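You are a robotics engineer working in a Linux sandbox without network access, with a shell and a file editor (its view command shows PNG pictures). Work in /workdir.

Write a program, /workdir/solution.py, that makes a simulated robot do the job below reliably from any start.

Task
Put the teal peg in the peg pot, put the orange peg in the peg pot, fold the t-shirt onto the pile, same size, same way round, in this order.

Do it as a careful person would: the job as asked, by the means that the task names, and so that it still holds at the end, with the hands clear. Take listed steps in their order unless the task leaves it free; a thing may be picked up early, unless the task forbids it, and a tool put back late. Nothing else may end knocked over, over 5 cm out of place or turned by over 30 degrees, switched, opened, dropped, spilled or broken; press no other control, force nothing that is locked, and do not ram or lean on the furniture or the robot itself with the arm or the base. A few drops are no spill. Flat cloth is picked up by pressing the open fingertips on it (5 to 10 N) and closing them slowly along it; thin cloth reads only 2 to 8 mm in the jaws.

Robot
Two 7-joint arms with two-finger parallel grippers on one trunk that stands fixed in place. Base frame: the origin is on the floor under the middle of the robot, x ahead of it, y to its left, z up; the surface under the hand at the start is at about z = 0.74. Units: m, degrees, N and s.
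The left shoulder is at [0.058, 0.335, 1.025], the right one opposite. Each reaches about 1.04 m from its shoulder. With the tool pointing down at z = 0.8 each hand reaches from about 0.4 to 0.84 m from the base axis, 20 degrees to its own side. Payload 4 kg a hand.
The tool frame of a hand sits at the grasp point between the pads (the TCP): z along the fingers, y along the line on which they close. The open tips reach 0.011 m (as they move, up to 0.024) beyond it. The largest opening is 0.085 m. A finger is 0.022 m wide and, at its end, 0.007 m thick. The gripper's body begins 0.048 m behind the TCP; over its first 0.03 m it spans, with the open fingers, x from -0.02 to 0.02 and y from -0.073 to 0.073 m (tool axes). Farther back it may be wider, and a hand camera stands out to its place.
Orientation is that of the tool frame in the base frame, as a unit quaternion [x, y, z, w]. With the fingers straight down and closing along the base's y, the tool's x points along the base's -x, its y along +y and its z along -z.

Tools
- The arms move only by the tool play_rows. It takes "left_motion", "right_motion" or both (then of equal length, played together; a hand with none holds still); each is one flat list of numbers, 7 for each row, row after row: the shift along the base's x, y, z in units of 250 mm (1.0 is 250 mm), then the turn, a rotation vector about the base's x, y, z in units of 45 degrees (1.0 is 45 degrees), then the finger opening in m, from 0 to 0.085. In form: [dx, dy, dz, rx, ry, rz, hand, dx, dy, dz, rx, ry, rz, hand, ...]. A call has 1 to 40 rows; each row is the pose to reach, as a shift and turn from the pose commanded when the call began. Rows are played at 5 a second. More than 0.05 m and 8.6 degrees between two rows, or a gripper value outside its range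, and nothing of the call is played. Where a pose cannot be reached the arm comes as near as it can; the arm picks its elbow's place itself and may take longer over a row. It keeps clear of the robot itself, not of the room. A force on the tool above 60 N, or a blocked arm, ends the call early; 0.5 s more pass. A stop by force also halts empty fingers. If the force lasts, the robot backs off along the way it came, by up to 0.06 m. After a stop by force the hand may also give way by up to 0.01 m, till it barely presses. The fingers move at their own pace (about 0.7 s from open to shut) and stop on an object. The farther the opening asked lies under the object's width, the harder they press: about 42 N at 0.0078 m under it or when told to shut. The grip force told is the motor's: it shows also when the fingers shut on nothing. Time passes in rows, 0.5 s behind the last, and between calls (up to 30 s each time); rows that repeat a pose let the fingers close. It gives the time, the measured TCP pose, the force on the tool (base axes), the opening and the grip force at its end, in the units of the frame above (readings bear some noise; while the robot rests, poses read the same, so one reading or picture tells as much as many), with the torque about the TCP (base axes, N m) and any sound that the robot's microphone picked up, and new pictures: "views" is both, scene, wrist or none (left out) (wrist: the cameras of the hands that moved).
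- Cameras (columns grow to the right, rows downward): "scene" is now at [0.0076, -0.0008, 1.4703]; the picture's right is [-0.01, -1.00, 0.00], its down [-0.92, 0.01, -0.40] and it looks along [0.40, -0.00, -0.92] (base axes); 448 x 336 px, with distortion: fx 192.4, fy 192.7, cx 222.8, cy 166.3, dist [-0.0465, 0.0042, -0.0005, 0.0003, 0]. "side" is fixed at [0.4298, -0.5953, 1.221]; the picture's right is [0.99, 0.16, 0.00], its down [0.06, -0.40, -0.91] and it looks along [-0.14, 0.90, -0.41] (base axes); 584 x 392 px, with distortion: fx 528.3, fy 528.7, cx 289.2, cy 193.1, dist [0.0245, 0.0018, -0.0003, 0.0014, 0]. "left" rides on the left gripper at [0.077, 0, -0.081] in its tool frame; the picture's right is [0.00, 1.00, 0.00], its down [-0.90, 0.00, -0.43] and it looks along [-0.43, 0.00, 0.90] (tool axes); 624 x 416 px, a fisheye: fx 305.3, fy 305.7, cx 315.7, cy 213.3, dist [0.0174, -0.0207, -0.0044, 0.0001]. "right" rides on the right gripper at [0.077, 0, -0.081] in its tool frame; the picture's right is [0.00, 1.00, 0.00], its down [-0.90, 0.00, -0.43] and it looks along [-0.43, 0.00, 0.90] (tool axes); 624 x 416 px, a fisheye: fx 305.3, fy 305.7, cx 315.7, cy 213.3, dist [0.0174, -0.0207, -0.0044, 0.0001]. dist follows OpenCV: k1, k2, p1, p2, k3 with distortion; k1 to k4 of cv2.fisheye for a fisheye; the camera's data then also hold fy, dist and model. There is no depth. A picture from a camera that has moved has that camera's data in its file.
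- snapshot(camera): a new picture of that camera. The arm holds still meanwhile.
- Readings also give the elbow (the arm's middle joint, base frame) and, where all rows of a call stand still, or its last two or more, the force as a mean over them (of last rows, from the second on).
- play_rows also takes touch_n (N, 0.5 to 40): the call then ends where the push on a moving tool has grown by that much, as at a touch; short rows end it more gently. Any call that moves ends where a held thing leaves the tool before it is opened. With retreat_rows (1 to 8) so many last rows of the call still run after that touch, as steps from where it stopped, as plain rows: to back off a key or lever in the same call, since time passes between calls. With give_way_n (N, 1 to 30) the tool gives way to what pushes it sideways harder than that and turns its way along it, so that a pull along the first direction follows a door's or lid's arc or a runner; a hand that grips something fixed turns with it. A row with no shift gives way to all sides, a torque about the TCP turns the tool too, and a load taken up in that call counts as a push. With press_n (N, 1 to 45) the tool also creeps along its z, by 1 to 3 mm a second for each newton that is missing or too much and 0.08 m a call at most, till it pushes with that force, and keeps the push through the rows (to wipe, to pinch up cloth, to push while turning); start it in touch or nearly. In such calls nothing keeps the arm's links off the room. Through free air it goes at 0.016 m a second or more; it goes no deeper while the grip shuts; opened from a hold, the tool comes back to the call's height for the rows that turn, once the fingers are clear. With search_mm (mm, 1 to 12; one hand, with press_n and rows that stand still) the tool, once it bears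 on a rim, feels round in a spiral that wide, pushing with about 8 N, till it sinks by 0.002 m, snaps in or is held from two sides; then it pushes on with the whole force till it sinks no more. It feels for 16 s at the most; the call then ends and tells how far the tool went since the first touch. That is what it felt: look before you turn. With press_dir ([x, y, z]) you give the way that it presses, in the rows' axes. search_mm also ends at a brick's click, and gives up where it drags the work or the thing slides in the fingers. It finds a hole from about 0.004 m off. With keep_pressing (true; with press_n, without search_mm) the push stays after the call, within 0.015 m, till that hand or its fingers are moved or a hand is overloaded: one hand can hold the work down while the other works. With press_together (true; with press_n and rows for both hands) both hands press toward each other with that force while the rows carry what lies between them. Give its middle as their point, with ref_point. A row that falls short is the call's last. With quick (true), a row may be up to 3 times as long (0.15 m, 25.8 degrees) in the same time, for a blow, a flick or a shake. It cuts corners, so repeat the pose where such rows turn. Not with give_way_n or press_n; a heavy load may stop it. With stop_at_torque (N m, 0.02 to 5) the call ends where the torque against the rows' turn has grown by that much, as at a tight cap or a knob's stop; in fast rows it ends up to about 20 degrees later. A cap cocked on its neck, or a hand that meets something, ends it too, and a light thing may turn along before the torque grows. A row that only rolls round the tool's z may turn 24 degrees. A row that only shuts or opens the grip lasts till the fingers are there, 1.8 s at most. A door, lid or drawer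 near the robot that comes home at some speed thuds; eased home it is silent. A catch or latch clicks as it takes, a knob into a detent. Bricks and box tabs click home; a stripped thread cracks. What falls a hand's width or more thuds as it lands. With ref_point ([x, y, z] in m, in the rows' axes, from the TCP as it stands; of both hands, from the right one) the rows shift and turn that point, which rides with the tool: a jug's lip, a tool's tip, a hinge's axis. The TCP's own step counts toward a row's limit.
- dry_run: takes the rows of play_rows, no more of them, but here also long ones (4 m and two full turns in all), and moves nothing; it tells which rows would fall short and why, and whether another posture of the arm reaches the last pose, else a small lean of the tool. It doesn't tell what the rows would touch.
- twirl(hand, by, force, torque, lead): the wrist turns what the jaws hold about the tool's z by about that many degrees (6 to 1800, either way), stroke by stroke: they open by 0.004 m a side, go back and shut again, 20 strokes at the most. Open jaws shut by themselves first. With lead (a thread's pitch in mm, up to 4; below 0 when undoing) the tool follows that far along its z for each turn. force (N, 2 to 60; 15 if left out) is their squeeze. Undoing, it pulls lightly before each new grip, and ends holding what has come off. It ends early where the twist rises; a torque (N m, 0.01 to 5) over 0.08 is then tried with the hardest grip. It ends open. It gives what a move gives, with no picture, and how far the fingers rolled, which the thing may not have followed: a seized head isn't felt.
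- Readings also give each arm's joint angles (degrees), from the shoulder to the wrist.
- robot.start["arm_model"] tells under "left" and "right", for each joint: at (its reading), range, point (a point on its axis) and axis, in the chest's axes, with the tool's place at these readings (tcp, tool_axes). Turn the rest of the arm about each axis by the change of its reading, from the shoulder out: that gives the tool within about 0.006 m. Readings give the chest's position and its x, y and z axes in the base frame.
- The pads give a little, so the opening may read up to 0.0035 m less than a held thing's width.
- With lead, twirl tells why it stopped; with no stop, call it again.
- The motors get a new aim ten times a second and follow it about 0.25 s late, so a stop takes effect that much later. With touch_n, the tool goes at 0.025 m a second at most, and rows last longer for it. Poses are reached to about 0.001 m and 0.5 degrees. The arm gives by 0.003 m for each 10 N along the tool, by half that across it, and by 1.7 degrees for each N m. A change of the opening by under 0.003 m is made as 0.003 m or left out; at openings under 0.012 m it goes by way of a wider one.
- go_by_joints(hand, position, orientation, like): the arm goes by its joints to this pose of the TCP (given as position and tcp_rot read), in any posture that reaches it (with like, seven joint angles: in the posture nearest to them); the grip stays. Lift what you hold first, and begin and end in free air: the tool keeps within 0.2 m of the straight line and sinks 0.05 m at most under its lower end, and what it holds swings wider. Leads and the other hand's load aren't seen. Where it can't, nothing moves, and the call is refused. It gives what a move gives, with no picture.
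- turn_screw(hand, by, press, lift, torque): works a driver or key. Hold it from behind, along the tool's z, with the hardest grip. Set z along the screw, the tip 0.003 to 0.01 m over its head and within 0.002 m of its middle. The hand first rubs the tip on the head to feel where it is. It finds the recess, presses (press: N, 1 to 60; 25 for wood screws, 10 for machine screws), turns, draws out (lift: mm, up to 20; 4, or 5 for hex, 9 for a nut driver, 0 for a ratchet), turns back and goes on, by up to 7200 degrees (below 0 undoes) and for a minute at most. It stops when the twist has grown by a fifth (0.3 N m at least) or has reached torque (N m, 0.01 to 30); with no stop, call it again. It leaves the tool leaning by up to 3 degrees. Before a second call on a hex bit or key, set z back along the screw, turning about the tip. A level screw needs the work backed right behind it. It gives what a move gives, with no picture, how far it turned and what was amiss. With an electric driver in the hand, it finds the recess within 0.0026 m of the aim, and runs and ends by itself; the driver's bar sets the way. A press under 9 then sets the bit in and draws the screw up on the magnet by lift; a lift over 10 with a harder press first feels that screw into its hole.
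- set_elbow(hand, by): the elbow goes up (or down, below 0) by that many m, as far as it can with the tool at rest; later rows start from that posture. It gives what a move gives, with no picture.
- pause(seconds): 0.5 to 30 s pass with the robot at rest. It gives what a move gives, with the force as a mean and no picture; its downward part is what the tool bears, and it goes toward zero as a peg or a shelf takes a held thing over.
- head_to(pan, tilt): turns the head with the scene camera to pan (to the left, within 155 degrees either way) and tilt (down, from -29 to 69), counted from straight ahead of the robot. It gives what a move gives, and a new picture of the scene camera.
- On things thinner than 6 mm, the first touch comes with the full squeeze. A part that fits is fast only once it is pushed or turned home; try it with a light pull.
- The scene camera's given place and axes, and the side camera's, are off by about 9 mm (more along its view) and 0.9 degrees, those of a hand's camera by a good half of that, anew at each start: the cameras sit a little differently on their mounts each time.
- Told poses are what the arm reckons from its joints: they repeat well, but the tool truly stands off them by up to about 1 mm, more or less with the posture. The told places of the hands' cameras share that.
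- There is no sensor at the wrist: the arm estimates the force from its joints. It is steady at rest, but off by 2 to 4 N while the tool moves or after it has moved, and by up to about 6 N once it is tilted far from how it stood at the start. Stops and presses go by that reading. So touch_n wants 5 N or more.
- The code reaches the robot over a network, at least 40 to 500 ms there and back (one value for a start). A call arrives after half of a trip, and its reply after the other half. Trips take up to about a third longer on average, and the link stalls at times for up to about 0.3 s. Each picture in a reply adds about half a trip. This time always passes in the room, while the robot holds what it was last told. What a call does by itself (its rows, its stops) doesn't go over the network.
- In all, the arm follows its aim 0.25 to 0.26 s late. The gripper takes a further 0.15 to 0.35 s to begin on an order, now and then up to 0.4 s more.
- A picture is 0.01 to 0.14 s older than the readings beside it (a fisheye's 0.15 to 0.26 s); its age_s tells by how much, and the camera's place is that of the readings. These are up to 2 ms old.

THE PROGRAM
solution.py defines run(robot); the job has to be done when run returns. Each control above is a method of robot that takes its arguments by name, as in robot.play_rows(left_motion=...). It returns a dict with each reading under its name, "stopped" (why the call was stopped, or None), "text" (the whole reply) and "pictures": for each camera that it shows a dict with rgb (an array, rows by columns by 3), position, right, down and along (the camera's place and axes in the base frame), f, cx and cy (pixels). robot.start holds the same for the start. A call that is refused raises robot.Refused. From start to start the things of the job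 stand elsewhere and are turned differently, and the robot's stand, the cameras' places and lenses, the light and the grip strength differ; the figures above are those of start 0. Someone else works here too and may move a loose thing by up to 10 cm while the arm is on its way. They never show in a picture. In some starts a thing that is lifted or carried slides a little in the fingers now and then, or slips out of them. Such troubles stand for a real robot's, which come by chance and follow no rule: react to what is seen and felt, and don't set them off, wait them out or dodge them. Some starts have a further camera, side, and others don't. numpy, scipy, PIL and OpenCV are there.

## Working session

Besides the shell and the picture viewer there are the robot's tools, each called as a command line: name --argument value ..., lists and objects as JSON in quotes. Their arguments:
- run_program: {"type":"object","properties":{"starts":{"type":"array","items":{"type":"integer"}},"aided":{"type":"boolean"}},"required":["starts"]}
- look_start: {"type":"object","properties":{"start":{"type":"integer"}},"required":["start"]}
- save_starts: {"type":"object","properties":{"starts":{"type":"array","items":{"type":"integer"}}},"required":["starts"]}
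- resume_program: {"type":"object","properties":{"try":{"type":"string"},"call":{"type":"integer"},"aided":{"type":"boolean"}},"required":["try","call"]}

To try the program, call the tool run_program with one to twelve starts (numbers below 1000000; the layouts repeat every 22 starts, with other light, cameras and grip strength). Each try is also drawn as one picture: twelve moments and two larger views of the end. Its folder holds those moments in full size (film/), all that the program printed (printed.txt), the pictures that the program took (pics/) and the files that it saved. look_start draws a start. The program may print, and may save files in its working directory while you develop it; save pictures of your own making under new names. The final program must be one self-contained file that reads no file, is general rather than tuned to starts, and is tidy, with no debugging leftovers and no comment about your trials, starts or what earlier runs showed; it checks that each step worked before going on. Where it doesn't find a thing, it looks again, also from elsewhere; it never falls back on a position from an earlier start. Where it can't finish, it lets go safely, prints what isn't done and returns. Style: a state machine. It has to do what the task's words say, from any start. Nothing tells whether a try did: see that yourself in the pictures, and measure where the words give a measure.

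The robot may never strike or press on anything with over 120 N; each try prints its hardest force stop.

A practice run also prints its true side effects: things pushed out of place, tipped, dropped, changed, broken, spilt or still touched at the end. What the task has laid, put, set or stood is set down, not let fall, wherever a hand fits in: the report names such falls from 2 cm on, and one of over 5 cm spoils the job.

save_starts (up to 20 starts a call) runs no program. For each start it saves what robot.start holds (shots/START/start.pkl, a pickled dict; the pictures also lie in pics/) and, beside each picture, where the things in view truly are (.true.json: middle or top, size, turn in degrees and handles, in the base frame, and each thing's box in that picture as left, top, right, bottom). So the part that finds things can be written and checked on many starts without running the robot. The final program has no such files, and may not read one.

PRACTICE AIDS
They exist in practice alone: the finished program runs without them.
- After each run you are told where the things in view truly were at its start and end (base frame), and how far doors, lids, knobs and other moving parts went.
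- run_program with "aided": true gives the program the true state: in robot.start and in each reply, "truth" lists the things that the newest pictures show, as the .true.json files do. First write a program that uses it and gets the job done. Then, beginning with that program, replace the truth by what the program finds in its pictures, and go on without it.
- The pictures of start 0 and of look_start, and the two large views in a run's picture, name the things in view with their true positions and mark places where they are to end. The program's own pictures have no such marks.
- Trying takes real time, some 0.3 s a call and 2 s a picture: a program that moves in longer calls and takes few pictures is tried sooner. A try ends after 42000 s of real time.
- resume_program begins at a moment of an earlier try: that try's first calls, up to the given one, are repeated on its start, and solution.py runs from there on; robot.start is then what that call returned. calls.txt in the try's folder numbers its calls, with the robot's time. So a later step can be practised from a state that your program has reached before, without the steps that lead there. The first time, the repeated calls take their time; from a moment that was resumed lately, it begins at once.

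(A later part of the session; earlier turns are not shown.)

```bash
cd /workdir; cat src/60_job.py
```

```text
# ---------------------------------------------------------------- the job

SHIRT_LENGTH, SHIRT_WIDTH, CUFF_SPAN = 0.435, 0.31, 0.445
# The room that the cloth and the hands need about a lane, as discs (ahead, to either side, radius).
ROOM_FACE_UP = [(0.03, 0.15, 0.05), (0.1, 0.16, 0.0), (0.17, 0.21, 0.03), (0.23, 0.21, 0.01), (0.28, 0.2, 0.0)]
ROOM_FACE_DOWN = [(0.0, 0.07, 0.0), (0.05, 0.15, 0.0), (0.12, 0.21, 0.04), (0.2, 0.17, 0.0), (0.27, 0.16, 0.0),
                  (0.34, 0.16, 0.0), (0.42, 0.16, 0.04)]
P = dict(bite=0.027, opening=0.03, let=0.03, hem_bite=0.034, hem_in=0.009, hem_stretch=0.004, sh_bite=0.024, sh_sweep=0.015, lay_drag=0.03,
         line_cuff=-0.001, line_hem=0.0, side_arc=0.6, stretch=0.005, cuff_roll=60, cross_lean=36, own_lean=20, drop=0.01, drop2=0.022, end_lean=0.3,
         cuff_bite=0.028, cuff_open=0.03, cuff_sweep=0.03, half_allow=0.015, half_arc=0.55, half_lat=0.075, half_bite=0.036, half_open=0.04, half_drop=0.022, half_sweep=0.05,
         scoop_open=0.05, scoop_bite=0.04, scoop_lean=10, s=0.13, k=1.0, skew=40, least_skew=0, drag_h=0.03, carry_lean=35, set_h=0.010, out_sweep=0.06, least=0.005, taut=0.0)


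class Job:
    """The state machine. Each state returns the next one, and the last returns None."""

    ATTEMPTS = 4

    def __init__(self, robot):
        self.arms = Arms(robot)
        self.scene = Scene(robot, self.arms)
        self.handling = Handling(self.arms, self.scene)
        self.to_do = ["the teal peg isn't in the pot", "the orange peg isn't in the pot",
                      "the t-shirt isn't folded on the pile"]
        self.shirt = None
        self.visits = Counter()

    def run(self):
        state = self.survey
        while state:
            self.visits[state] += 1
            if self.visits[state] > self.ATTEMPTS:
                raise Stuck(f"the step {state.__name__} keeps failing")
            state = state()

    def give_up(self, reason):
        print(f"Giving up, as {reason}:", "; ".join(self.to_do))
        self.handling.put_down()
        self.arms.rest(*HANDS)

    def survey(self):
        self.scene.overview()
        self.scene.look_at_pile()
        self.scene.look_at_pot()
        return self.put_teal_peg

    def put_teal_peg(self):
        return self.put_orange_peg if self.put_peg("teal", {}) else self.put_teal_peg

    def put_orange_peg(self):
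        if not self.put_peg("orange", self.potted):
            return self.put_orange_peg
        self.scene.look_at_mat()
        return self.spread_by_cuffs

    def put_peg(self, colour, potted):
        scene, handling = self.scene, self.handling
        hand = self.arms.nearest(scene.pot.centre)
        peg = scene.peg(colour, hand)
        middle = handling.take_peg(hand, peg)
        if middle is None:
            return False
        for _ in range(self.ATTEMPTS):
            if not handling.holds_peg(hand) or handling.set_peg(hand, middle, potted.values()):
                break
            scene.search("pot", POT_RIM, 0.26, scene.note_pot, hand, grip=0.0)
        self.potted = scene.pegs_in_pot()
        return colour in self.potted

    def held_out(self, frame, ahead, height, half_span):
        """Both hands side by side over a lane, their jaws closing along it."""
        def pose(hand):
            yaw = self.arms.pose[hand].yaw
            return self.arms.reaching(hand, at(frame.point(ahead, SIDE[hand] * half_span), TABLE + height),
                                      yaw + wrap(frame.angle + 90 - yaw, 180), 0.0)
        return both(pose)

    def spread_by_cuffs(self):
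        """Lifts the heap by the cuffs, which stick out of it, and lays it with its hem toward the robot."""
        arms, scene, handling = self.arms, self.scene, self.handling
        cuffs = farthest_corners(scene.heap(), scene.table.frame.left)

        def grip(hand, twist):
            point = cuffs[hand].point(0.012, 0)
            yaw = arms.yaw_closing(hand, point, cuffs[hand].angle + 90 + twist, scene.table.frame.angle + 200 + 90 * SIDE[hand])
            return Grip(arms.standing(hand, at(point, scene.level(point) + 0.0005), yaw, 0.04), cuffs[hand].ahead)

        for twists in sorted(product(range(-60, 61, 20), repeat=2), key=np.linalg.norm):
            grips = {hand: grip(hand, twist) for hand, twist in zip(HANDS, twists)}
            if handling.has_room(both(lambda hand: grips[hand].pose)):
                break
        if not handling.pinch(grips, arms.raised(0.2, both(lambda hand: grips[hand].pose))):
            return self.spread_by_cuffs
        lane, half = scene.lane(ROOM_FACE_UP), CUFF_SPAN / 2 - 0.011
        if not (handling.carry(self.held_out(lane, 0.05, 0.336, 0.17), self.held_out(lane, -0.02, 0.346, half))
                and handling.carry(self.held_out(lane, 0.27, 0.11, half), self.held_out(lane, 0.26, 0.012, half - 0.02), step=0.04)):
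            return self.put_down
        handling.let_go(both(lambda hand: PINCH_OPENING))
        self.shirt = scene.spread(lane, 0.27)
        return self.turn_over

    def put_down(self):
        raise Stuck("lost the cloth")

    def turn_over(self):
        """Hangs the shirt from the corners of its hem and draws it out, face down and collar toward the robot."""
        arms, scene, handling, shirt = self.arms, self.scene, self.handling, self.shirt
        lane = scene.lane(ROOM_FACE_DOWN)
        corners = both(lambda hand: shirt.frame.point(*shirt.extreme([-1.5, SIDE[hand]], ahead=(0, 0.08))))
        shirt = Spread(shirt.outline, Frame((corners["left"] + corners["right"]) / 2, heading(corners["left"] - corners["right"]) - 90))

        def grip(hand):
            side = SIDE[hand]
            end = shirt.end(-1, shirt.frame.local(corners[hand])[1] - side * 0.015)
            edge = Frame(shirt.frame.point(end, side * (shirt.side(side, end + 0.025) - P["hem_in"])), shirt.frame.angle)
            return handling.at_edge(hand, edge, shirt.frame.angle + 90, bite=P["hem_bite"])

        grips = handling.pinch(both(grip))
        if not grips:
            self.shirt = scene.spread(self.shirt.frame, self.shirt.length)
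            return self.turn_over
        half = np.linalg.norm(grips["left"].taken - grips["right"].taken) / 2 + P["hem_stretch"]
        end = SHIRT_LENGTH - P["hem_bite"] + 0.012
        lift = both(lambda hand: arms.reaching(hand, arms.pose[hand].tips + at(shirt.frame.ahead * 0.04, 0.2), arms.pose[hand].yaw, 0.0))
        if not (handling.carry(lift, self.held_out(lane, 0.04, 0.42, half), self.held_out(lane, -P["lay_drag"], end + 0.025, half))
                and handling.carry(self.held_out(lane, end - 0.22, 0.23, half), self.held_out(lane, end - 0.03, 0.03, half),
                                   self.held_out(lane, end, 0.008, half))):
            return self.put_down
        handling.release(both(lambda hand: at(lane.ahead * 0.03, 0)))
        self.shirt = scene.spread(lane, SHIRT_LENGTH).centred(0.52, 0.92)
        if not (self.shirt.length > 0.33 and self.shirt.width(0.52, 0.92) > 0.2):
            raise Stuck("not flat")
        return self.smooth_out

    def smooth_out(self):
        """Hangs the shirt from its shoulders and draws it out once more, still face down."""
        scene, handling, shirt = self.scene, self.handling, self.shirt
        lane, half = scene.lane(ROOM_FACE_DOWN), 0.13
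        if not handling.pinch(both(lambda hand: handling.at_edge(hand, shirt.shoulder(SIDE[hand], 0.134), shirt.frame.angle + 90, bite=P["sh_bite"]))):
            self.shirt = scene.spread(shirt.frame, shirt.length).centred(0.52, 0.92)
            return self.smooth_out
        held = 0.04 + P["sh_bite"]
        hang = SHIRT_LENGTH - held + 0.03
        if not (handling.carry(self.held_out(lane, 0.15, 0.22, half), self.held_out(lane, 0.36, hang, half), self.held_out(lane, 0.5, hang + 0.01, half))
                and handling.carry(self.held_out(lane, held + 0.21, 0.22, half), self.held_out(lane, held + 0.02, 0.03, half),
                                   self.held_out(lane, held - 0.005, 0.008, half))):
            return self.put_down
        handling.release(both(lambda hand: at(lane.ahead * -P["sh_sweep"], 0.008)))
        shirt = scene.spread(lane, SHIRT_LENGTH).centred(0.52, 0.92)
        self.shirt = shirt.through_neck()
        flat = shirt.length > 0.405 and shirt.width(0.52, 0.92) > 0.3 and abs(shirt.neck()) < 0.025
        return self.fold_first_side if flat or self.visits[self.smooth_out] > 2 else self.smooth_out

    def fold_first_side(self):
        if not self.fold_side("left", P["drop"]):
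            return self.fold_first_side
        return self.fold_second_side

    def fold_second_side(self):
        if not self.fold_side("right", P["drop2"]):
            return self.fold_second_side
        self.shirt = self.shirt.centred(0.15, 0.9)
        return self.fold_across

    def fold_side(self, own, cuff_height):
        """Folds one side in to the width of those on the pile, by the hem's corner and the cuff."""
        arms, handling, shirt = self.arms, self.handling, self.shirt
        side, across, frame = SIDE[own], OTHER[own], shirt.frame
        corner = shirt.extreme([1, side])[0] - 0.025
        cuff = shirt.extreme([-0.2, side], ahead=(0.08, 0.14))[0] - 0.015
        edges = {hand: Frame(frame.point(ahead, side * shirt.side(side, ahead)), frame.angle - side * turn)
                 for hand, ahead, turn in ((own, corner, 90), (across, cuff, 50))}
        reach_over = unit(arms.bearing(across, edges[across].origin)) * P["cross_lean"]
        leaning = handling.at_edge(across, edges[across], lean=reach_over).pose
        arms.make_way_for(across)
        grips = handling.pinch({across: handling.at_edge(across, edges[across], leaning.yaw, bite=P["cuff_bite"], opening=P["cuff_open"])})
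        held = False
        if grips:
            arms.move({across: arms.reaching(across, arms.pose[across].tips + UP * 0.012, leaning.yaw, 0.0, leaning.lean)})
            grip = handling.at_edge(own, edges[own], lean=frame.ahead * P["own_lean"])
            grips.update(handling.pinch({own: grip}, arms.raised(0.2, {own: grip.pose})) or {})
            if own in grips:
                ends = {}
                for hand, line, stretch, height, yaw, lean in (
                        (own, P["line_hem"], P["stretch"], P["drop"], grip.pose.yaw, grip.pose.lean),
                        (across, P["line_cuff"], -P["stretch"], cuff_height, leaning.yaw - side * P["cuff_roll"], leaning.lean * P["end_lean"])):
                    ahead, left = frame.local(grips[hand].taken)
                    point = at(frame.point(ahead + stretch, side * (self.scene.pile.width + 2 * line) - left), TABLE + height)
                    ends[hand] = arms.reaching(hand, point, yaw, 0.0, lean)
                held = handling.swing(ends, P["side_arc"])
                handling.release({own: at(-side * frame.left * 0.03, 0), across: at(-side * frame.left * P["cuff_sweep"], 0)})
            else:
                handling.let_go({across: PINCH_OPENING})
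        arms.move({**arms.rising([own], 0.92),
                   across: arms.reaching(across, at(frame.point(cuff, -side * 0.1), TABLE + 0.1), leaning.yaw, PINCH_OPENING, leaning.lean / 2)})
        self.shirt = self.scene.spread(frame, shirt.length)
        return held

    def fold_across(self):
        """Folds the collar's half over the hem's half, to the length of those on the pile."""
        arms, handling, shirt = self.arms, self.handling, self.shirt
        frame, length = shirt.frame, self.scene.pile.length
        yaw = frame.angle + (270 if frame.origin @ frame.left > 0 else 90)

        def grip(hand):
            left = SIDE[hand] * P["half_lat"]
            return handling.at_edge(hand, Frame(frame.point(shirt.end(-1, left), left), frame.angle), yaw,
                                    -SIDE[hand] * frame.left * 12, P["half_bite"], P["half_open"])

        def end(hand):
            ahead, left = frame.local(grips[hand].taken)
            point = at(frame.point(2 * length - ahead + P["half_allow"], left), TABLE + P["half_drop"])
            return arms.reaching(hand, point, grips[hand].pose.yaw, 0.0, grips[hand].pose.lean)

        grips = handling.pinch(both(grip))
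        held = False
        if grips:
            held = handling.swing(both(end), P["half_arc"])
            handling.release(both(lambda hand: at(frame.ahead * P["half_sweep"], 0)))
        if not held:
            self.shirt = self.scene.spread(frame, shirt.length).centred(0.15, 0.9)
            return self.fold_across
        self.shirt = self.scene.spread(Frame(frame.point(length, 0), frame.angle), length).centred(0.15, 0.8)
        return self.stack

    def stack(self):
        """Takes the folded shirt by both its sides and carries it, level, onto the pile."""
        arms, scene, handling, shirt = self.arms, self.scene, self.handling, self.shirt
        scene.look_at_pile()
        transfers = [Transfer(arms, handling, shirt, scene.pile, skew) for skew in range(-P["skew"], P["skew"] + 1, 10) if abs(skew) >= P["least_skew"]]
        transfer = min(transfers, key=lambda transfer: transfer.shortfall + 0.0005 * abs(transfer.skew) - 1e-5 * transfer.skew)
        log("    SHORT", transfer.skew, transfer.shortfall, transfer.behind, [(t.skew, round(t.shortfall, 3)) for t in transfers])
        if not handling.pinch(transfer.grips, least=P["least"]):
            self.shirt = scene.spread(shirt.frame, shirt.length).centred(0.15, 0.8)
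            return self.stack
        transfer.plan(dict(arms.pose))
        down = transfer.descent(transfer.shortfall)
        if not (handling.carry(*transfer.flight(), down[0], step=0.035) and handling.carry(*down[1:], step=0.02)):
            return self.put_down
        sweeps = both(lambda hand: at(transfer.outward(hand) * P["out_sweep"], 0))
        if transfer.shortfall > 0.008:
            handling.release({transfer.behind: sweeps.pop(transfer.behind)})
            handling.carry(*transfer.pull(), step=0.02)
        handling.release(sweeps)
        return self.inspect

    def inspect(self):
        arms, scene = self.arms, self.scene
        shirt = scene.on_pile()
        local = scene.pile.frame.local(shirt.outline.points)
        print("on pile", local.min(axis=0).round(3), local.max(axis=0).round(3), round(scene.pile.length, 3), round(scene.pile.width, 3), round(shirt.outline.area, 4))
        self.to_do.clear()
        arms.rest(*HANDS)
        return None


def run(robot):
    job = Job(robot)
    try:
        job.run()
    except Stuck as reason:
        job.give_up(reason)
```

```bash
cd /workdir; cat src/20_vision.py src/30_things.py
```

```text
# ---------------------------------------------------------------- pictures

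TABLE = 0.74

# Colours by log(red / green) and log(blue / green), both counted from the table's wood.
COLOURS = {
    "wood": lambda r, b: (abs(r) < 0.075) & (abs(b) < 0.09),
    "yellow": lambda r, b: (b < -0.24) & (r > -0.2) & (r < 0.06 - 0.2 * b),
    "orange": lambda r, b: (b < -0.14) & (r > 0.08 - 0.25 * b) & (r < 0.32 - 0.6 * b),
    "red": lambda r, b: (r > 0.3) & (b > 0.1),
    "teal": lambda r, b: (r < -0.5) & (b > 0.12) & (b < 0.2 - 0.25 * r),
    "blue": lambda r, b: (r < -0.3) & (b > 0.42) & (r > -0.9),
    "slate": lambda r, b: (abs(r + 0.27) < 0.08) & (abs(b - 0.36) < 0.07),
}


@dataclass(frozen=True, eq=False)
class Frame:
    """Level axes: `ahead` points along the angle and `left` a quarter turn further."""
    origin: np.ndarray
    angle: float

    @property
    def ahead(self):
        return unit(self.angle)

    @property
    def left(self):
        return unit(self.angle + 90)

    def point(self, ahead, left):
        return self.origin + np.multiply.outer(ahead, self.ahead) + np.multiply.outer(left, self.left)

    def local(self, points):
        return (np.asarray(points) - self.origin) @ np.array([self.ahead, self.left]).T


@dataclass(frozen=True, eq=False)
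class Box:
    """A level rectangle, whose length lies along its frame."""
    frame: Frame
    length: float
    width: float

    @property
    def centre(self):
        return self.frame.origin

    def distance(self, points):
        """How far points lie outside it; below zero for those inside."""
        beyond = abs(self.frame.local(points)) - [self.length / 2, self.width / 2]
        return np.linalg.norm(np.maximum(beyond, 0), axis=-1) + np.minimum(beyond.max(axis=-1), 0)


class Outline:
    """The closed border of a patch in the base frame, as evenly spaced points."""
    SPACING = 0.001

    def __init__(self, points, hidden):
        ring = np.vstack([points, points[:1]])
        way = np.concatenate([[0], np.cumsum(np.linalg.norm(np.diff(ring, axis=0), axis=1))])
        steps = np.linspace(0, way[-1], max(8, int(way[-1] / self.SPACING)), endpoint=False)
        self.points = np.stack([np.interp(steps, way, ring[:, k]) for k in (0, 1)], -1)
        self.hidden = np.interp(steps, way[:-1], hidden) > 0.5
        self.polygon = self.points.astype(np.float32)
        moments = cv2.moments(self.polygon * 1000)
        self.area = moments["m00"] / 1e6
        self.centre = np.array([moments["m10"], moments["m01"]]) / max(moments["m00"], 1e-9) / 1000

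    def holds(self, point):
        return cv2.pointPolygonTest(self.polygon, (float(point[0]), float(point[1])), False) > 0

    def box(self, angle):
        """The box around it that lies along angle."""
        frame = Frame(self.centre, angle)
        local = frame.local(self.points)
        low, high = local.min(axis=0), local.max(axis=0)
        return Box(Frame(frame.point(*(low + high) / 2), angle), *(high - low))

    def tightest_box(self):
        angle = cv2.minAreaRect(self.polygon)[2]
        return max(self.box(angle), self.box(angle + 90), key=lambda box: box.length)

    def long_axis(self):
        moments = cv2.moments(cv2.convexHull(self.polygon * 1000))
        return math.degrees(math.atan2(2 * moments["mu11"], moments["mu20"] - moments["mu02"])) / 2


class Photo:
    """A picture and its camera.

    wood is about the tint in which this camera shows the table. offset corrects the
    camera's place, in the picture's axes. From the row that shows the point
    `fingertips` downward, a hand's picture counts as hidden.
    """

    def __init__(self, picture, wood=np.zeros(2), offset=np.zeros(3), fingertips=None):
        self.data = picture
        self.axes = np.array([picture["right"], picture["down"], picture["along"]], float)
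        self.position = np.array(picture["position"]) + offset @ self.axes
        self.rgb = cv2.GaussianBlur(picture["rgb"].astype(np.float32), (0, 0), 0.7)
        logs = np.log(self.rgb + 4)
        self.raw_tint = logs[..., [0, 2]] - logs[..., [1]]
        self.bright = self.rgb[..., 1] > 70
        for spread in (0.08, 0.06, 0.05):
            near = (np.linalg.norm(self.raw_tint - wood, axis=-1) < spread) & self.bright
            if near.sum() > 500:
                wood = np.median(self.raw_tint[near], axis=0)
        self.tint = np.moveaxis(self.raw_tint - wood, -1, 0)
        self.lit = self.rgb.max(axis=-1) > 40
        rows, columns = np.indices(self.lit.shape)
        self.clear = np.ones_like(self.lit)
        if fingertips is not None:
            self.clear = ((np.hypot(columns - picture["cx"], rows - picture["cy"]) < 1.03 * picture["f"])
                          & (rows < self.project(fingertips)[1] - 5))

    def project(self, points):
        """The pixels at which points of the base frame show."""
        x, y, z = np.moveaxis((np.asarray(points, float) - self.position) @ self.axes.T, -1, 0)
        k = self.data["dist"]
        if self.data["model"] == "fisheye":
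            radius = np.hypot(x, y) + 1e-12
            angle = np.minimum(np.arctan2(radius, z), 1.5)
            scale = angle * np.polyval([*k[::-1], 1], angle ** 2) / radius
            u, v = x * scale, y * scale
        else:
            x, y = x / np.maximum(z, 1e-3), y / np.maximum(z, 1e-3)
            square = np.minimum(x * x + y * y, 4.0)
            scale = np.polyval([k[4], k[1], k[0], 1], square)
            u = x * scale + 2 * k[2] * x * y + k[3] * (square + 2 * x * x)
            v = y * scale + 2 * k[3] * x * y + k[2] * (square + 2 * y * y)
        return np.stack([self.data["f"] * u + self.data["cx"], self.data["fy"] * v + self.data["cy"]], -1)

    def ground(self, pixels, height):
        """Where the lines of sight through pixels meet the level plane at that height."""
        data = self.data
        lens = np.array([[data["f"], 0, data["cx"]], [0, data["fy"], data["cy"]], [0, 0, 1]], float)
        undistort = cv2.fisheye.undistortPoints if data["model"] == "fisheye" else cv2.undistortPoints
        flat = undistort(np.asarray(pixels, float).reshape(-1, 1, 2), lens, np.array(data["dist"], float))[:, 0]
        rays = np.column_stack([np.clip(flat, -10, 10), np.ones(len(flat))]) @ self.axes
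        return self.position[:2] + rays[:, :2] * ((height - self.position[2]) / np.minimum(rays[:, 2:], -0.2))

    def mask(self, *colours):
        return self.lit & np.any([COLOURS[colour](*self.tint) for colour in colours], axis=0)

    def outlines(self, colour, height, join=3, trim=1):
        """The patches of a colour, laid on the level plane at that height; the largest first."""
        mask = cv2.morphologyEx((self.mask(colour) & self.clear).astype(np.uint8), cv2.MORPH_CLOSE, disc(join))
        mask = cv2.morphologyEx(mask, cv2.MORPH_OPEN, disc(trim))
        return trace(mask, self.clear, lambda pixels: self.ground(pixels, height))

    def sample(self, layer, points):
        pixels = self.project(points).astype(np.float32)
        return cv2.remap(layer.astype(np.float32), pixels[..., 0], pixels[..., 1], cv2.INTER_LINEAR)

    def shows(self, mask, points):
        return self.sample(mask, points) > 0.5

    def commonest_tint(self, points):
        tints = self.sample(self.raw_tint, points)[self.shows(self.bright, points)]
        alike = np.linalg.norm(tints[:, None] - tints[::5], axis=-1) < 0.04
        return np.median(tints[alike[:, alike.sum(axis=0).argmax()]], axis=0)


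def level_grid(centre, half, count, height):
    """A square of points about centre; the rows run along x."""
    steps = np.linspace(-half, half, count)
    x, y = np.meshgrid(centre[0] + steps, centre[1] + steps)
    return np.dstack([x, y, np.full_like(x, height)])


def trace(mask, clear, to_ground):
    """The outlines of a mask's patches; where they border on what isn't clear, they are hidden."""
    blind = cv2.dilate((~clear).astype(np.uint8), disc(5), borderType=cv2.BORDER_CONSTANT, borderValue=1)
    fine = cv2.resize(mask.astype(np.uint8) * 255, None, fx=3, fy=3, interpolation=cv2.INTER_LINEAR) > 100
    found = []
    for border in cv2.findContours(fine.astype(np.uint8), cv2.RETR_EXTERNAL, cv2.CHAIN_APPROX_NONE)[0]:
        if len(border) >= 16:
            columns, rows = border[:, 0].T
            cells = ndimage.gaussian_filter1d((border[:, 0] - 1) / 3, 2, axis=0, mode="wrap")
            found.append(Outline(to_ground(cells), blind[rows // 3, columns // 3]))
    return sorted(found, key=lambda outline: -outline.area)


def disc(size):
    return cv2.getStructuringElement(cv2.MORPH_ELLIPSE, (size, size))


def mount_offset(picture, pose, opening):
    """How far a hand's camera sits from its told place, judged by the fingertips that it shows.

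    Also gives how clearly the faintest edge of the fingertips stands out from what lies behind.
    """
    photo = Photo(picture)
    tip, front = tip_reach(opening), FINGER_WIDTH / 2
    edges = []
    for side in (1, -1):
        inner, outer = side * opening / 2, side * (opening / 2 + FINGER_THICKNESS)
        corners = np.array([[front, outer, tip - 0.008], [front, outer, tip], [front, inner, tip],
                            [-front, inner, tip], [-front, inner, tip - 0.015]])[::side]
        edges += [np.linspace(a, b, 8)[1:-1] for a, b in zip(corners, corners[1:])]
    points = pose.pos + pose.rot.apply(np.concatenate(edges)).reshape(len(edges), -1, 3)
    along = np.diff(photo.project(points[:, [0, -1]]), axis=1)
    outward = along[..., ::-1] * [-1, 1] / np.linalg.norm(along, axis=-1, keepdims=True)
    light = np.log(photo.rgb[..., 0] + 30)

    def contrast(offsets, gap):
        pixels = photo.project(points - (offsets @ photo.axes)[..., None, None, :])
        outside, inside = (ndimage.map_coordinates(light, np.moveaxis((pixels + s * outward)[..., ::-1], -1, 0),
                                                   order=1, mode="nearest") for s in (gap, -gap))
        return np.clip(outside - inside, -0.4, 0.6).mean(axis=-1)

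    best = np.zeros(3)
    for span, count, gap in ((0.016, 33, 3.0), (0.002, 11, 2.0), (0.0006, 7, 1.2)):
        steps = np.linspace(-span, span, count)
        offsets = best + np.stack(np.meshgrid(steps, steps, steps), -1).reshape(-1, 3)
        best = offsets[contrast(offsets, gap).mean(axis=-1).argmax()]
    return best, contrast(best, 3.0).min()


# ---------------------------------------------------------------- the things on the table

PEGS = ("teal", "orange")
CLOTH = TABLE + 0.004
NEAREST_WORK = 0.31
PEG_LENGTH, PEG_WIDTH, PEG_MIDDLE = 0.076, 0.022, TABLE + 0.013
POT_FLOOR, POT_RIM = TABLE + 0.010, TABLE + 0.046
MAT_TOP = TABLE + 0.006
PILE_SIDE, PILE_TOP = TABLE + 0.042, TABLE + 0.051
PILE_ROUNDING, PILE_BOARD = 0.011, 0.015


def find_table(photo):
    """The table's top; its frame looks from the front edge to the back."""
    patches = photo.outlines("wood", TABLE, join=3, trim=7)
    if not patches or patches[0].area < 0.25:
        return None
    hull = cv2.convexHull(patches[0].polygon)[:, 0].astype(float)
    ring = cv2.approxPolyDP(hull.astype(np.float32), 0.012, True)[:, 0].astype(float)
    sides = [(a, b) for a, b in zip(ring, np.roll(ring, -1, axis=0))
             if unit(heading(b - a) + 90) @ a > 0]
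    if not sides:
        return None
    a, b = max(sides, key=lambda side: np.linalg.norm(side[1] - side[0]))
    return patches[0].box(heading(b - a) + 90)


def patches_in(photo, colour, height, region, but=None, **shaping):
    """The patches of a colour whose middles lie in one box and well clear of another."""
    return [outline for outline in photo.outlines(colour, height, **shaping)
            if region.distance(outline.centre) < 0 and (but is None or but.distance(outline.centre) > 0.03)]


def spot(photo, colour, height, region, least_area, but=None):
    patches = patches_in(photo, colour, height, region, but)
    return patches[0] if patches and patches[0].area > least_area else None


def find_peg(photo, colour, table):
    for outline in patches_in(photo, colour, PEG_MIDDLE, table, join=7, trim=2):
        box = outline.box(outline.long_axis())
        if not outline.hidden.any() and abs(box.length - PEG_LENGTH) < 0.016 and 0.012 < box.width < 0.04:
            return box
    return None


def find_pot(photo, table, pile):
    outline = spot(photo, "red", POT_RIM, table, 0.006, pile)
    return outline.tightest_box() if outline and not outline.hidden.any() else None


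def find_mat(photo, table):
    patches = patches_in(photo, "slate", MAT_TOP, table, join=3, trim=5)
    return patches[0].tightest_box() if patches and patches[0].area > 0.004 else None


def find_pile(photo, table):
    """The pile's top shirt; its frame looks toward the collar, which lies away from the print."""
    outline = spot(photo, "blue", PILE_SIDE, table, 0.02)
    if outline is None or outline.hidden.any():
        return None
    box = outline.tightest_box()
    prints = [patch for patch in photo.outlines("red", PILE_TOP) if box.distance(patch.centre) < -0.02]
    if not prints:
        return None
    turn = 180 if box.frame.local(prints[0].centre)[0] > 0 else 0
    return Box(Frame(box.centre, wrap(box.frame.angle + turn)), box.length + PILE_ROUNDING, box.width + PILE_ROUNDING)


def find_shirt(photos, centre, height):
    """The outline of the yellow cloth about centre, from pictures that may each show a part of it."""
    cell, half = 0.0015, 260
    points = level_grid(centre, half * cell, 2 * half + 1, height)
    clear = np.array([photo.shows(photo.clear, points) for photo in photos])
    yellow = np.array([photo.shows(photo.mask("yellow"), points) for photo in photos]) & clear
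    mask = (yellow.any(axis=0) & (yellow | ~clear).all(axis=0)).astype(np.uint8)
    mask = cv2.morphologyEx(cv2.morphologyEx(mask, cv2.MORPH_CLOSE, disc(5)), cv2.MORPH_OPEN, disc(3))
    found = trace(mask, clear.any(axis=0), lambda cells: centre + (cells - half) * cell)
    return found[0] if found and found[0].area > 0.01 else None


def farthest_corners(outline, across):
    """Where to grip the two corners that lie farthest apart, best along `across`."""
    hull = cv2.convexHull(outline.polygon, returnPoints=False)[:, 0]
    points = outline.points[hull]
    inward = ndimage.uniform_filter1d(outline.points, 81, axis=0, mode="wrap")[hull] - points
    sharpness = np.linalg.norm(inward, axis=1)
    spans = points[:, None] - points
    score = np.linalg.norm(spans, axis=-1) + 0.15 * spans @ across + 0.7 * (sharpness[:, None] + sharpness)
    pair = np.unravel_index(score.argmax(), score.shape)
    return {hand: beside_corner(outline, hull[index], inward[index]) for hand, index in zip(HANDS, pair)}


def beside_corner(outline, index, inward):
    """A frame on the straighter edge of a corner of the cloth, a little way from it, that looks into the cloth."""
    corner = outline.points[index]
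    edges = [outline.points.take(index + way * np.arange(8, 80), axis=0, mode="wrap") for way in (1, -1)]
    edge = min(edges, key=lambda edge: np.linalg.svd(edge - edge.mean(axis=0), compute_uv=False)[1])[:50]
    line = Frame(edge.mean(axis=0), heading(edge[25:].mean(axis=0) - edge[:25].mean(axis=0)))
    return Frame(line.point(line.local(corner)[0] + 0.023, 0), line.angle + 90 * np.sign(line.left @ inward))


class Spread:
    """Cloth that lies spread out, measured in a frame that looks along it from its near end."""

    def __init__(self, outline, frame):
        self.outline = outline
        self.frame = Frame(frame.point(frame.local(outline.points)[:, 0].min(), 0), frame.angle)
        self.local = self.frame.local(outline.points)
        self.length = self.local[:, 0].max()

    def extreme(self, way, ahead=(-1, 1), left=(-1, 1)):
        """The point (ahead, left) that lies farthest along `way` within those bounds."""
        inside = ((self.local >= [ahead[0], left[0]]) & (self.local <= [ahead[1], left[1]])).all(axis=1)
        return self.local[np.where(inside, self.local @ way, self.local @ way - 10).argmax()]

    def side(self, sign, ahead):
        """How far out the left (+1) or right (-1) edge lies at that distance from the near end."""
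        return sign * self.extreme([0, sign], ahead=(ahead - 0.003, ahead + 0.003))[1]

    def end(self, sign, left):
        """Where the far (+1) or near (-1) end lies at that distance from the middle line."""
        return self.extreme([sign, 0], left=(left - 0.003, left + 0.003))[0]

    def centred(self, first, last):
        """Measured anew from the line midway between its sides, taken over that share of its length."""
        spread = self
        for _ in range(2):
            ahead = np.linspace(first, last, 15) * spread.length
            middle = [(spread.side(1, a) - spread.side(-1, a)) / 2 for a in ahead]
            slope = np.clip(stats.siegelslopes(middle, ahead)[0], -0.15, 0.15)
            offset = np.median(middle - slope * ahead)
            frame = Frame(spread.frame.point(0, offset), spread.frame.angle + math.degrees(math.atan(slope)))
            spread = Spread(self.outline, frame)
        return spread

    def neck(self):
        """How far to the left the collar lies, by the two corners with which it stands out from the near end."""
        lefts = np.arange(-0.11, 0.11, 0.002)
        ends = [self.end(-1, left) for left in lefts]

        def standing_out(middle):
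            corners = []
            for sign in (1, -1):
                inside, *corner, outside = np.interp(middle + sign * np.array([0.022, 0.041, 0.045, 0.049, 0.066]), lefts, ends)
                corners.append((inside + outside) / 2 - min(corner))
            return (min(corners) + np.mean(corners)) / 2

        middle = max(np.arange(-0.04, 0.04, 0.001), key=standing_out)
        return middle if standing_out(middle) > 0.004 else 0.0

    def shoulder(self, sign, distance):
        """The frame that looks into the cloth from the left (+1) or right (-1) shoulder, that far from the neck."""
        neck = np.array([self.end(-1, self.neck()), self.neck()])
        spokes = self.local - neck
        spoke = spokes[(abs(np.linalg.norm(spokes, axis=1) - distance) + (sign * spokes[:, 1] < 0)).argmin()]
        return Frame(self.frame.point(*neck + spoke), self.frame.angle + heading(spoke) - sign * 83)

    def through_neck(self):
        """Measured anew from the line that runs from the collar through the middle of the body."""
        neck, belly = self.frame.point(0, self.neck()), self.frame.point(0.8 * self.length, 0)
        return Spread(self.outline, Frame(neck, self.frame.angle + wrap(heading(belly - neck) - self.frame.angle)))

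    def edge(self, sign, through, skew=0):
        """The frame that looks in from the left (+1) or right (-1) edge, along a line through a point."""
        turned = Spread(self.outline, Frame(through, self.frame.angle + skew))
        ahead = turned.frame.local(through)[0]
        return Frame(turned.frame.point(ahead, sign * turned.side(sign, ahead)), turned.frame.angle - 90 * sign)

    def width(self, first, last):
        ahead = np.linspace(first, last, 15) * self.length
        return np.median([self.side(1, a) + self.side(-1, a) for a in ahead])
```

```bash
cd /workdir; cat src/40_scene.py src/50_handling.py
```

```text
# ---------------------------------------------------------------- looking about

CAMERA = np.array([0.077, 0.0, -0.081])
CLEAR_SIGHT = np.array([-math.sin(math.radians(10)), 0.0, math.cos(math.radians(10))])


class Scene:
    """Looks for the things with the head and the hands, and keeps where they were last seen."""

    def __init__(self, robot, arms):
        self.robot, self.arms = robot, arms
        under_hands = (arms.pose["left"].pos + arms.pose["right"].pos)[:2] / 2
        table = level_grid(under_hands + 0.15 * unit(heading(under_hands)), 0.28, 45, TABLE)
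        self.wood = {camera: Photo(robot.start["pictures"][camera]).commonest_tint(table) for camera in ("scene", *HANDS)}
        self.offset = both(lambda hand: np.zeros(3))
        self.clarity = both(lambda hand: 0.15)
        self.table = self.pot = self.mat = self.pile = None
        self.roughly = {}

    def photo(self, hand):
        """The hand's newest picture; its fingertips serve to correct the camera's place."""
        picture, pose = self.arms.reading["pictures"][hand], self.arms.measured(hand)
        opening = min(self.arms.width(hand), OPEN)
        if opening > 0.035 and self.clarity[hand] < 0.3:
            offset, clarity = mount_offset(picture, pose, opening)
            if clarity > self.clarity[hand]:
                self.offset[hand], self.clarity[hand] = offset, clarity
        fingertips = pose.pos + pose.rot.apply([FINGER_WIDTH / 2, 0, tip_reach(opening)])
        return Photo(picture, self.wood[hand], self.offset[hand], fingertips)

    def viewpoint(self, hand, point, distance, yaw=None, grip=OPEN):
        """The pose whose camera has point in the middle of what the fingers leave clear."""
        yaw = self.arms.easy_yaw(hand, point) if yaw is None else yaw
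        return self.arms.reaching(hand, point, yaw, grip, carried=CAMERA + distance * CLEAR_SIGHT)

    def look(self, poses):
        """Rises to these poses and gives their pictures."""
        if not self.arms.move(self.arms.rising(poses, 0.92), poses, poses, views="wrist") and not self.arms.reading["pictures"]:
            self.arms.move({hand: self.arms.pose[hand] for hand in poses}, views="wrist")
        return [self.photo(hand) for hand in poses]

    def head_photo(self, pan, tilt):
        return Photo(self.robot.head_to(pan=pan, tilt=tilt)["pictures"]["scene"], self.wood["scene"])

    def overview(self):
        """With the arms at rest, notes roughly where everything is."""
        self.arms.rest(*HANDS)
        self.table = self.table or find_table(Photo(self.robot.start["pictures"]["scene"], self.wood["scene"]))
        for pan in (heading(self.table.centre) if self.table else 0, 0, 40, -40):
            photo = self.head_photo(pan, 52)
            table = find_table(photo)
            if table:
                break
        else:
            raise Stuck("no table is in sight")
        self.table = table
        pile = spot(photo, "blue", PILE_SIDE, table, 0.01)
        beside = pile and pile.tightest_box()
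        found = {"pile": pile, "pot": spot(photo, "red", POT_RIM, table, 0.004, beside),
                 "mat": find_mat(photo, table), "shirt": spot(photo, "yellow", TABLE + 0.02, table, 0.01),
                 "teal": spot(photo, "teal", PEG_MIDDLE, table, 0.0001, beside),
                 "orange": spot(photo, "orange", PEG_MIDDLE, table, 0.0001, beside)}
        self.roughly.update({name: outline.centre for name, outline in found.items() if outline})

    def search(self, name, height, distance, find, hand=None, grip=OPEN):
        """Looks closely where a thing was last seen; failing that, with the head and by the other things."""
        for attempt in range(3):
            if attempt:
                self.overview()
            names = [name, "pot", "mat", "shirt"] if attempt or name not in self.roughly else [name]
            for place in [self.roughly[other] for other in dict.fromkeys(names) if other in self.roughly]:
                thing = self.close_in(hand or self.arms.nearest(place), name, at(place, height), distance, find, grip)
                if thing:
                    return thing
        raise Stuck(f"the {name} can't be found")

    def close_in(self, hand, name, point, distance, find, grip=OPEN):
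        """Finds a thing about point, if need be from higher up, and measures it from straight above."""
        self.arms.make_way_for(hand)
        farther = 0.0
        for _ in range(4):
            photo, = self.look({hand: self.viewpoint(hand, point, distance + farther, grip=grip)})
            thing = find(photo)
            if thing:
                self.roughly[name] = thing.centre
                if not farther and np.linalg.norm(thing.centre - point[:2]) < 0.3 * distance:
                    break
                point, farther = at(thing.centre, point[2]), 0.0
            elif farther:
                break
            else:
                farther = 0.14
        return thing

    def peg(self, colour, hand):
        return self.search(colour, PEG_MIDDLE, 0.24, lambda photo: find_peg(photo, colour, self.table), hand)

    def note_pot(self, photo):
        pot = find_pot(photo, self.table, self.pile)
        if pot:
            self.pot = pot
        return pot

    def look_at_pot(self):
        self.search("pot", POT_RIM, 0.26, self.note_pot)

    def pegs_in_pot(self):
        """Where the pegs that are in the pot lie, by their colours."""
        self.look_at_pot()
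        photo = self.photo(self.arms.nearest(self.pot.centre))
        found = {colour: spot(photo, colour, POT_FLOOR + 0.008, self.pot, 0.0002) for colour in PEGS}
        return {colour: outline.centre for colour, outline in found.items() if outline}

    def look_at_mat(self):
        """The mat under the pot is no obstacle, but a step that spoils a pinch."""
        place = self.roughly.get("mat", self.pot.centre)
        self.mat = self.close_in(self.arms.nearest(place), "mat", at(place, MAT_TOP), 0.36,
                                 lambda photo: find_mat(photo, self.table)) or self.pot

    def look_at_pile(self):
        self.pile = self.search("pile", PILE_TOP, 0.36, lambda photo: find_pile(photo, self.table))

    def heap(self):
        def find(photo):
            outline = find_shirt([photo], photo.ground([[photo.data["cx"], photo.data["cy"] * 0.6]], TABLE)[0], CLOTH)
            return outline if outline and not outline.hidden.any() else None
        return self.search("shirt", CLOTH, 0.36, find)

    def spread(self, frame, length):
        """The shirt that lies about `length` long in that frame; each hand looks at its own side of it."""
        for farther in (0.0, 0.06, 0.06):
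            centre = frame.point(length / 2, 0)
            photos = self.look(both(lambda hand: self.viewpoint(
                hand, at(frame.point(length / 2, SIDE[hand] * 0.135), CLOTH), 0.36 + farther,
                frame.angle + 180 + 90 * SIDE[hand])))
            outline = find_shirt(photos, centre, CLOTH) or self.heap()
            self.roughly["shirt"] = outline.centre
            if not outline.hidden.any():
                break
            frame = Frame(frame.origin + outline.centre - centre, frame.angle)
        return Spread(outline, frame)

    def on_pile(self):
        """The folded shirt, seen from above the pile and measured along it."""
        hand = self.arms.nearest(self.pile.centre)
        self.arms.make_way_for(hand)
        photos = self.look({hand: self.viewpoint(hand, at(self.pile.centre, PILE_TOP), 0.38)})
        outline = find_shirt(photos, self.pile.centre, PILE_TOP + 0.012)
        return outline and Spread(outline, self.pile.frame)

    def level(self, point):
        """The height of what cloth lies on at point."""
        return next((top for box, top in ((self.pile, PILE_TOP), (self.mat, MAT_TOP)) if box and box.distance(point) < 0), TABLE)

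    def lane(self, room):
        """The frame, looking away from the robot, that best leaves room for discs (ahead, left, radius)."""
        room = np.array([(ahead, share * left, radius) for ahead, left, radius in room for share in np.linspace(-1, 1, 6)])
        ahead, left = np.meshgrid(np.arange(0.03, 0.3, 0.01) - self.table.length / 2, np.arange(-0.4, 0.4, 0.005))
        origins = self.table.frame.point(ahead.ravel(), left.ravel())
        lanes = []
        for turn in range(-15, 16, 3):
            angle = self.table.frame.angle + turn
            points = origins[:, None] + Frame(np.zeros(2), angle).point(room[:, 0], room[:, 1])
            gap = np.minimum(self.pot.distance(points), self.pile.distance(points) - PILE_BOARD) - room[:, 2]
            reach = np.max([np.linalg.norm(points - self.arms.shoulder[hand][:2], axis=-1) for hand in HANDS], axis=0)
            cost = (400 * np.maximum(0.03 - gap, 0).max(axis=1) ** 2
                    + 2.0 * np.maximum(0.02 - self.mat.distance(points), 0).max(axis=1)
                    + 10 * np.maximum(self.table.distance(points) + 0.02, 0).max(axis=1)
                    + 10 * np.maximum(NEAREST_WORK - origins[:, 0], 0)
                    + reach.max(axis=1) + 0.006 * abs(turn))
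            lanes.append((cost.min(), Frame(origins[cost.argmin()], angle)))
        return min(lanes, key=lambda lane: lane[0])[1]


# ---------------------------------------------------------------- handling

PEG_OPENING, PEG_TIPS = 0.036, TABLE + 0.008
PINCH_OPENING, PINCH_FORCE = 0.03, 8.0
HANDS_APART = 0.13


@dataclass(frozen=True, eq=False)
class Grip:
    """An open pose on cloth, and the way from there into the cloth.

    A scooping hand goes that way while it shuts, so that its inner finger stays in place.
    """
    pose: Pose
    inward: np.ndarray
    scoops: bool = False

    @property
    def taken(self):
        """The point of the cloth that will hang from the shut jaws."""
        return self.pose.tips[:2] + self.inward * self.pose.grip / 2

    def shut(self, pose):
        across = pose.rot.apply([0, pose.grip / 2, 0])
        if self.scoops and abs(across[2]) > 0.002:
            return Pose.bringing(TIPS, pose.tips + at(self.inward * pose.grip / 2, 0.001 - abs(across[2])), pose.yaw, pose.lean + self.inward * 12, 0.0)
        return pose.but(grip=0.0).moved(at(self.inward * pose.grip / 2, 0) * self.scoops)

    def deeper(self):
        return replace(self, pose=self.pose.but(grip=self.pose.grip + 0.005).moved(at(self.inward * 0.005, 0)))


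class Handling:
    """What the hands do to pegs and cloth."""

    def __init__(self, arms, scene):
        self.arms, self.scene = arms, scene

    def holds_peg(self, hand):
        return 0.008 < self.arms.width(hand) < 0.028

    def take_peg(self, hand, peg):
        """Grips a peg across, where the fingers have most room beside the pot, and lifts it."""
        arms = self.arms
        finger = np.meshgrid([-FINGER_WIDTH / 2, 0, FINGER_WIDTH / 2], np.array([-1, 1]) * (PEG_OPENING / 2 + 0.014))

        def merit(shift):
            return min(self.scene.pot.distance(peg.frame.point(finger[0] + shift, finger[1])).min(), 0.008) - 0.1 * abs(shift)

        shift = max(np.linspace(-0.02, 0.02, 21), key=merit)
        point = at(peg.frame.point(shift, 0), PEG_TIPS)
        outward = arms.easy_yaw(hand, point) + 25 * SIDE[hand]
        grip = arms.standing(hand, point, arms.yaw_closing(hand, point, peg.frame.angle + 90, outward), PEG_OPENING)
        if arms.move(arms.raised(0.1, {hand: grip}), arms.raised(0.03, {hand: grip})):
            if arms.move({hand: grip}, step=0.01, touch_n=12) or arms.pose[hand].pos[2] < grip.pos[2] + 0.003:
                arms.move({hand: grip.but(grip=0.0)})
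        if not (arms.pose[hand].grip == 0 and self.holds_peg(hand)):
            self.let_go({hand: PEG_OPENING})
            return None
        middle = grip.rot.inv().apply(at(peg.centre, PEG_MIDDLE) - grip.pos)
        arms.move(arms.raised(0.1, {hand: arms.pose[hand]}))
        return middle if self.holds_peg(hand) else None

    def set_peg(self, hand, middle, taken):
        """Sets the held peg, whose middle is given in the tool frame, down in the freer half of the pot."""
        arms, pot = self.arms, self.scene.pot
        place = max((pot.frame.point(ahead, 0) for ahead in (0.02, -0.02)),
                    key=lambda place: min([np.linalg.norm(place - other) for other in taken], default=0))
        yaw = arms.yaw_closing(hand, place, pot.frame.angle, arms.easy_yaw(hand, place))
        floor = arms.reaching(hand, at(place, POT_FLOOR + 0.008), yaw, 0.0, arms.pose[hand].lean, middle)
        if not arms.move(arms.raised(0.09, {hand: floor}), arms.raised(0.05, {hand: floor})) or not self.holds_peg(hand):
            return False
        arms.move({hand: floor.moved(UP * -0.008)}, step=0.01, touch_n=8)
        if arms.pose[hand].pos[2] > floor.pos[2] + 0.025:
            arms.move(arms.raised(0.09, {hand: floor}))
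            return False
        self.let_go({hand: arms.width(hand) + 0.009})
        return True

    def let_go(self, openings):
        opened = {hand: self.arms.pose[hand].but(grip=opening) for hand, opening in openings.items()}
        self.arms.move(opened)
        self.arms.move(self.arms.raised(0.1, opened))

    def put_down(self):
        """Lowers whatever the hands still hold till it lies, and lets go of it."""
        arms = self.arms
        shut = [hand for hand in HANDS if arms.pose[hand].grip == 0]
        if shut:
            low = {hand: arms.reaching(hand, at(arms.pose[hand].tips, self.scene.level(arms.pose[hand].tips[:2]) + 0.01),
                                       arms.pose[hand].yaw, 0.0) for hand in shut}
            arms.move(low, touch_n=10)
            self.let_go({hand: PEG_OPENING for hand in shut})

    def holds_cloth(self, hand, least=0.0003):
        return self.arms.pose[hand].grip == 0 and self.arms.width(hand) > least

    def at_edge(self, hand, edge, like=None, lean=UPRIGHT, bite=None, opening=None):
        """The grip that closes across an edge; `edge` is a frame on it that looks into the cloth."""
        bite, opening = bite or P["bite"], opening or P["opening"]
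        point = edge.point(bite - opening / 2, 0)
        yaw = self.arms.yaw_closing(hand, point, edge.angle, like)
        return Grip(self.arms.standing(hand, at(point, self.scene.level(edge.origin) - 0.001), yaw, opening, lean), edge.ahead)

    def around_edge(self, hand, edge):
        """The grip that takes all layers of a thick edge; it leans so that its outer finger is the lower."""
        arms, opening, tilt = self.arms, P["scoop_open"], P["scoop_lean"]
        point = edge.point(P["scoop_bite"] - opening / 2, 0)
        yaw = arms.yaw_closing(hand, point, edge.angle)
        for sideways in sorted(range(-50, 51, 2), key=abs):
            pose = Pose(at(point, TABLE), yaw, edge.ahead * tilt + edge.left * sideways, opening)
            corners = [[x * FINGER_WIDTH / 2, y * (opening / 2 + FINGER_THICKNESS), tip_reach(opening)] for x in (-1, 1) for y in (-1, 1)]
            middle, lowest = pose.rot.apply(np.mean(corners, axis=0)), pose.rot.apply(corners)[:, 2].min()
            grip = Grip(pose.moved(at(-middle, -lowest - 0.001)), edge.ahead, True)
            if arms.reaches(hand, grip.pose) and arms.reaches(hand, grip.shut(grip.pose)):
                return grip
        raise Stuck(f"the {hand} hand can't reach {np.round(point, 2)}")

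    def has_room(self, poses):
        """Whether the hands stay clear of each other, and their fingers of the pot."""
        bodies = [pose.tips - np.outer([0.08, 0.2, 0.33], pose.fingers) for pose in poses.values()]
        if len(bodies) > 1 and np.linalg.norm(bodies[0][:, None] - bodies[1], axis=-1).min() < HANDS_APART:
            return False
        fingers = [pose.tips + pose.rot.apply([x * FINGER_WIDTH / 2, y * (pose.grip / 2 + 0.02), -z * 0.045])
                   for pose in poses.values() for x in (-1, 1) for y in (-1, 0, 1) for z in (0, 1)]
        return self.scene.pot.distance(np.array(fingers)[:, :2]).min() > 0.002

    def pinch(self, grips, *approach, least=0.0012):
        """Presses the open fingertips on the cloth and shuts them; a hand that stays empty tries farther in.

        Gives the grips as they were made, or None, with the hands open and lifted.
        """
        arms, grips = self.arms, dict(grips)
        poses = {hand: grip.pose for hand, grip in grips.items()}
        if not (self.has_room(poses) and arms.move(*approach or [arms.raised(0.11, poses)], arms.raised(0.03, poses))):
            return None
        idle = {hand: arms.push(hand) for hand in poses}
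        for attempt in range(3):
            arms.move(arms.raised(0.006, poses), poses)
            pressing = {hand: pose.moved(UP * 0.0003 * max(arms.push(hand) - idle[hand] - PINCH_FORCE, -6))
                        for hand, pose in poses.items()}
            shut = {hand: grips[hand].shut(pose) for hand, pose in pressing.items()}
            arms.move(pressing, shut, *[shut] * 2 * grips[next(iter(shut))].scoops, step=0.005)
            log("    TRY", TAG[0], attempt, {hand: (self.arms.width(hand), round(arms.push(hand) - idle[hand])) for hand in poses})
            empty = [hand for hand in poses if not self.holds_cloth(hand, least)]
            if not empty:
                return grips
            grips.update({hand: grips[hand].deeper() for hand in empty})
            poses = {hand: grips[hand].pose for hand in empty}
            arms.move({hand: arms.pose[hand].moved(UP * 0.008) for hand in empty}, arms.raised(0.015, poses))
        self.let_go({hand: PINCH_OPENING for hand in grips})
        return None

    def carry(self, *stations, step=0.045):
        """Takes pinched cloth through stations; tells whether it is still held at the last."""
        return self.arms.move(*stations, step=step) and all(self.holds_cloth(hand) for hand in stations[-1])

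    def swing(self, ends, height):
        """Folds: takes pinched edges over in flat arcs, which leave the cloth slack, to these poses."""
        stations = []
        for phase in np.linspace(0, math.pi, 7)[1:-1]:
            station = {}
            for hand, end in ends.items():
                start = self.arms.pose[hand]
                pose = start.toward(end, (1 - math.cos(phase)) / 2)
                rise = height * np.linalg.norm(end.tips - start.tips) / 2 * math.sin(phase)
                station[hand] = self.arms.reaching(hand, pose.tips + UP * rise, pose.yaw, 0.0, pose.lean)
            stations.append(station)
        return self.carry(*stations, ends, step=0.04)

    def release(self, sweeps):
        """Opens, and sweeps the edges that stood up in the jaws flat by these shifts."""
        opened, swept = {}, {}
        for hand, sweep in sweeps.items():
            pose = self.arms.pose[hand].but(grip=P["let"])
            opened[hand] = pose = pose.moved(UP * abs(pose.rot.apply([0, pose.grip / 2, 0])[2]))
            swept[hand] = self.arms.reaching(hand, pose.tips + sweep, pose.yaw, pose.grip, pose.lean)
        self.arms.move(opened, swept, self.arms.raised(0.05, swept))
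```

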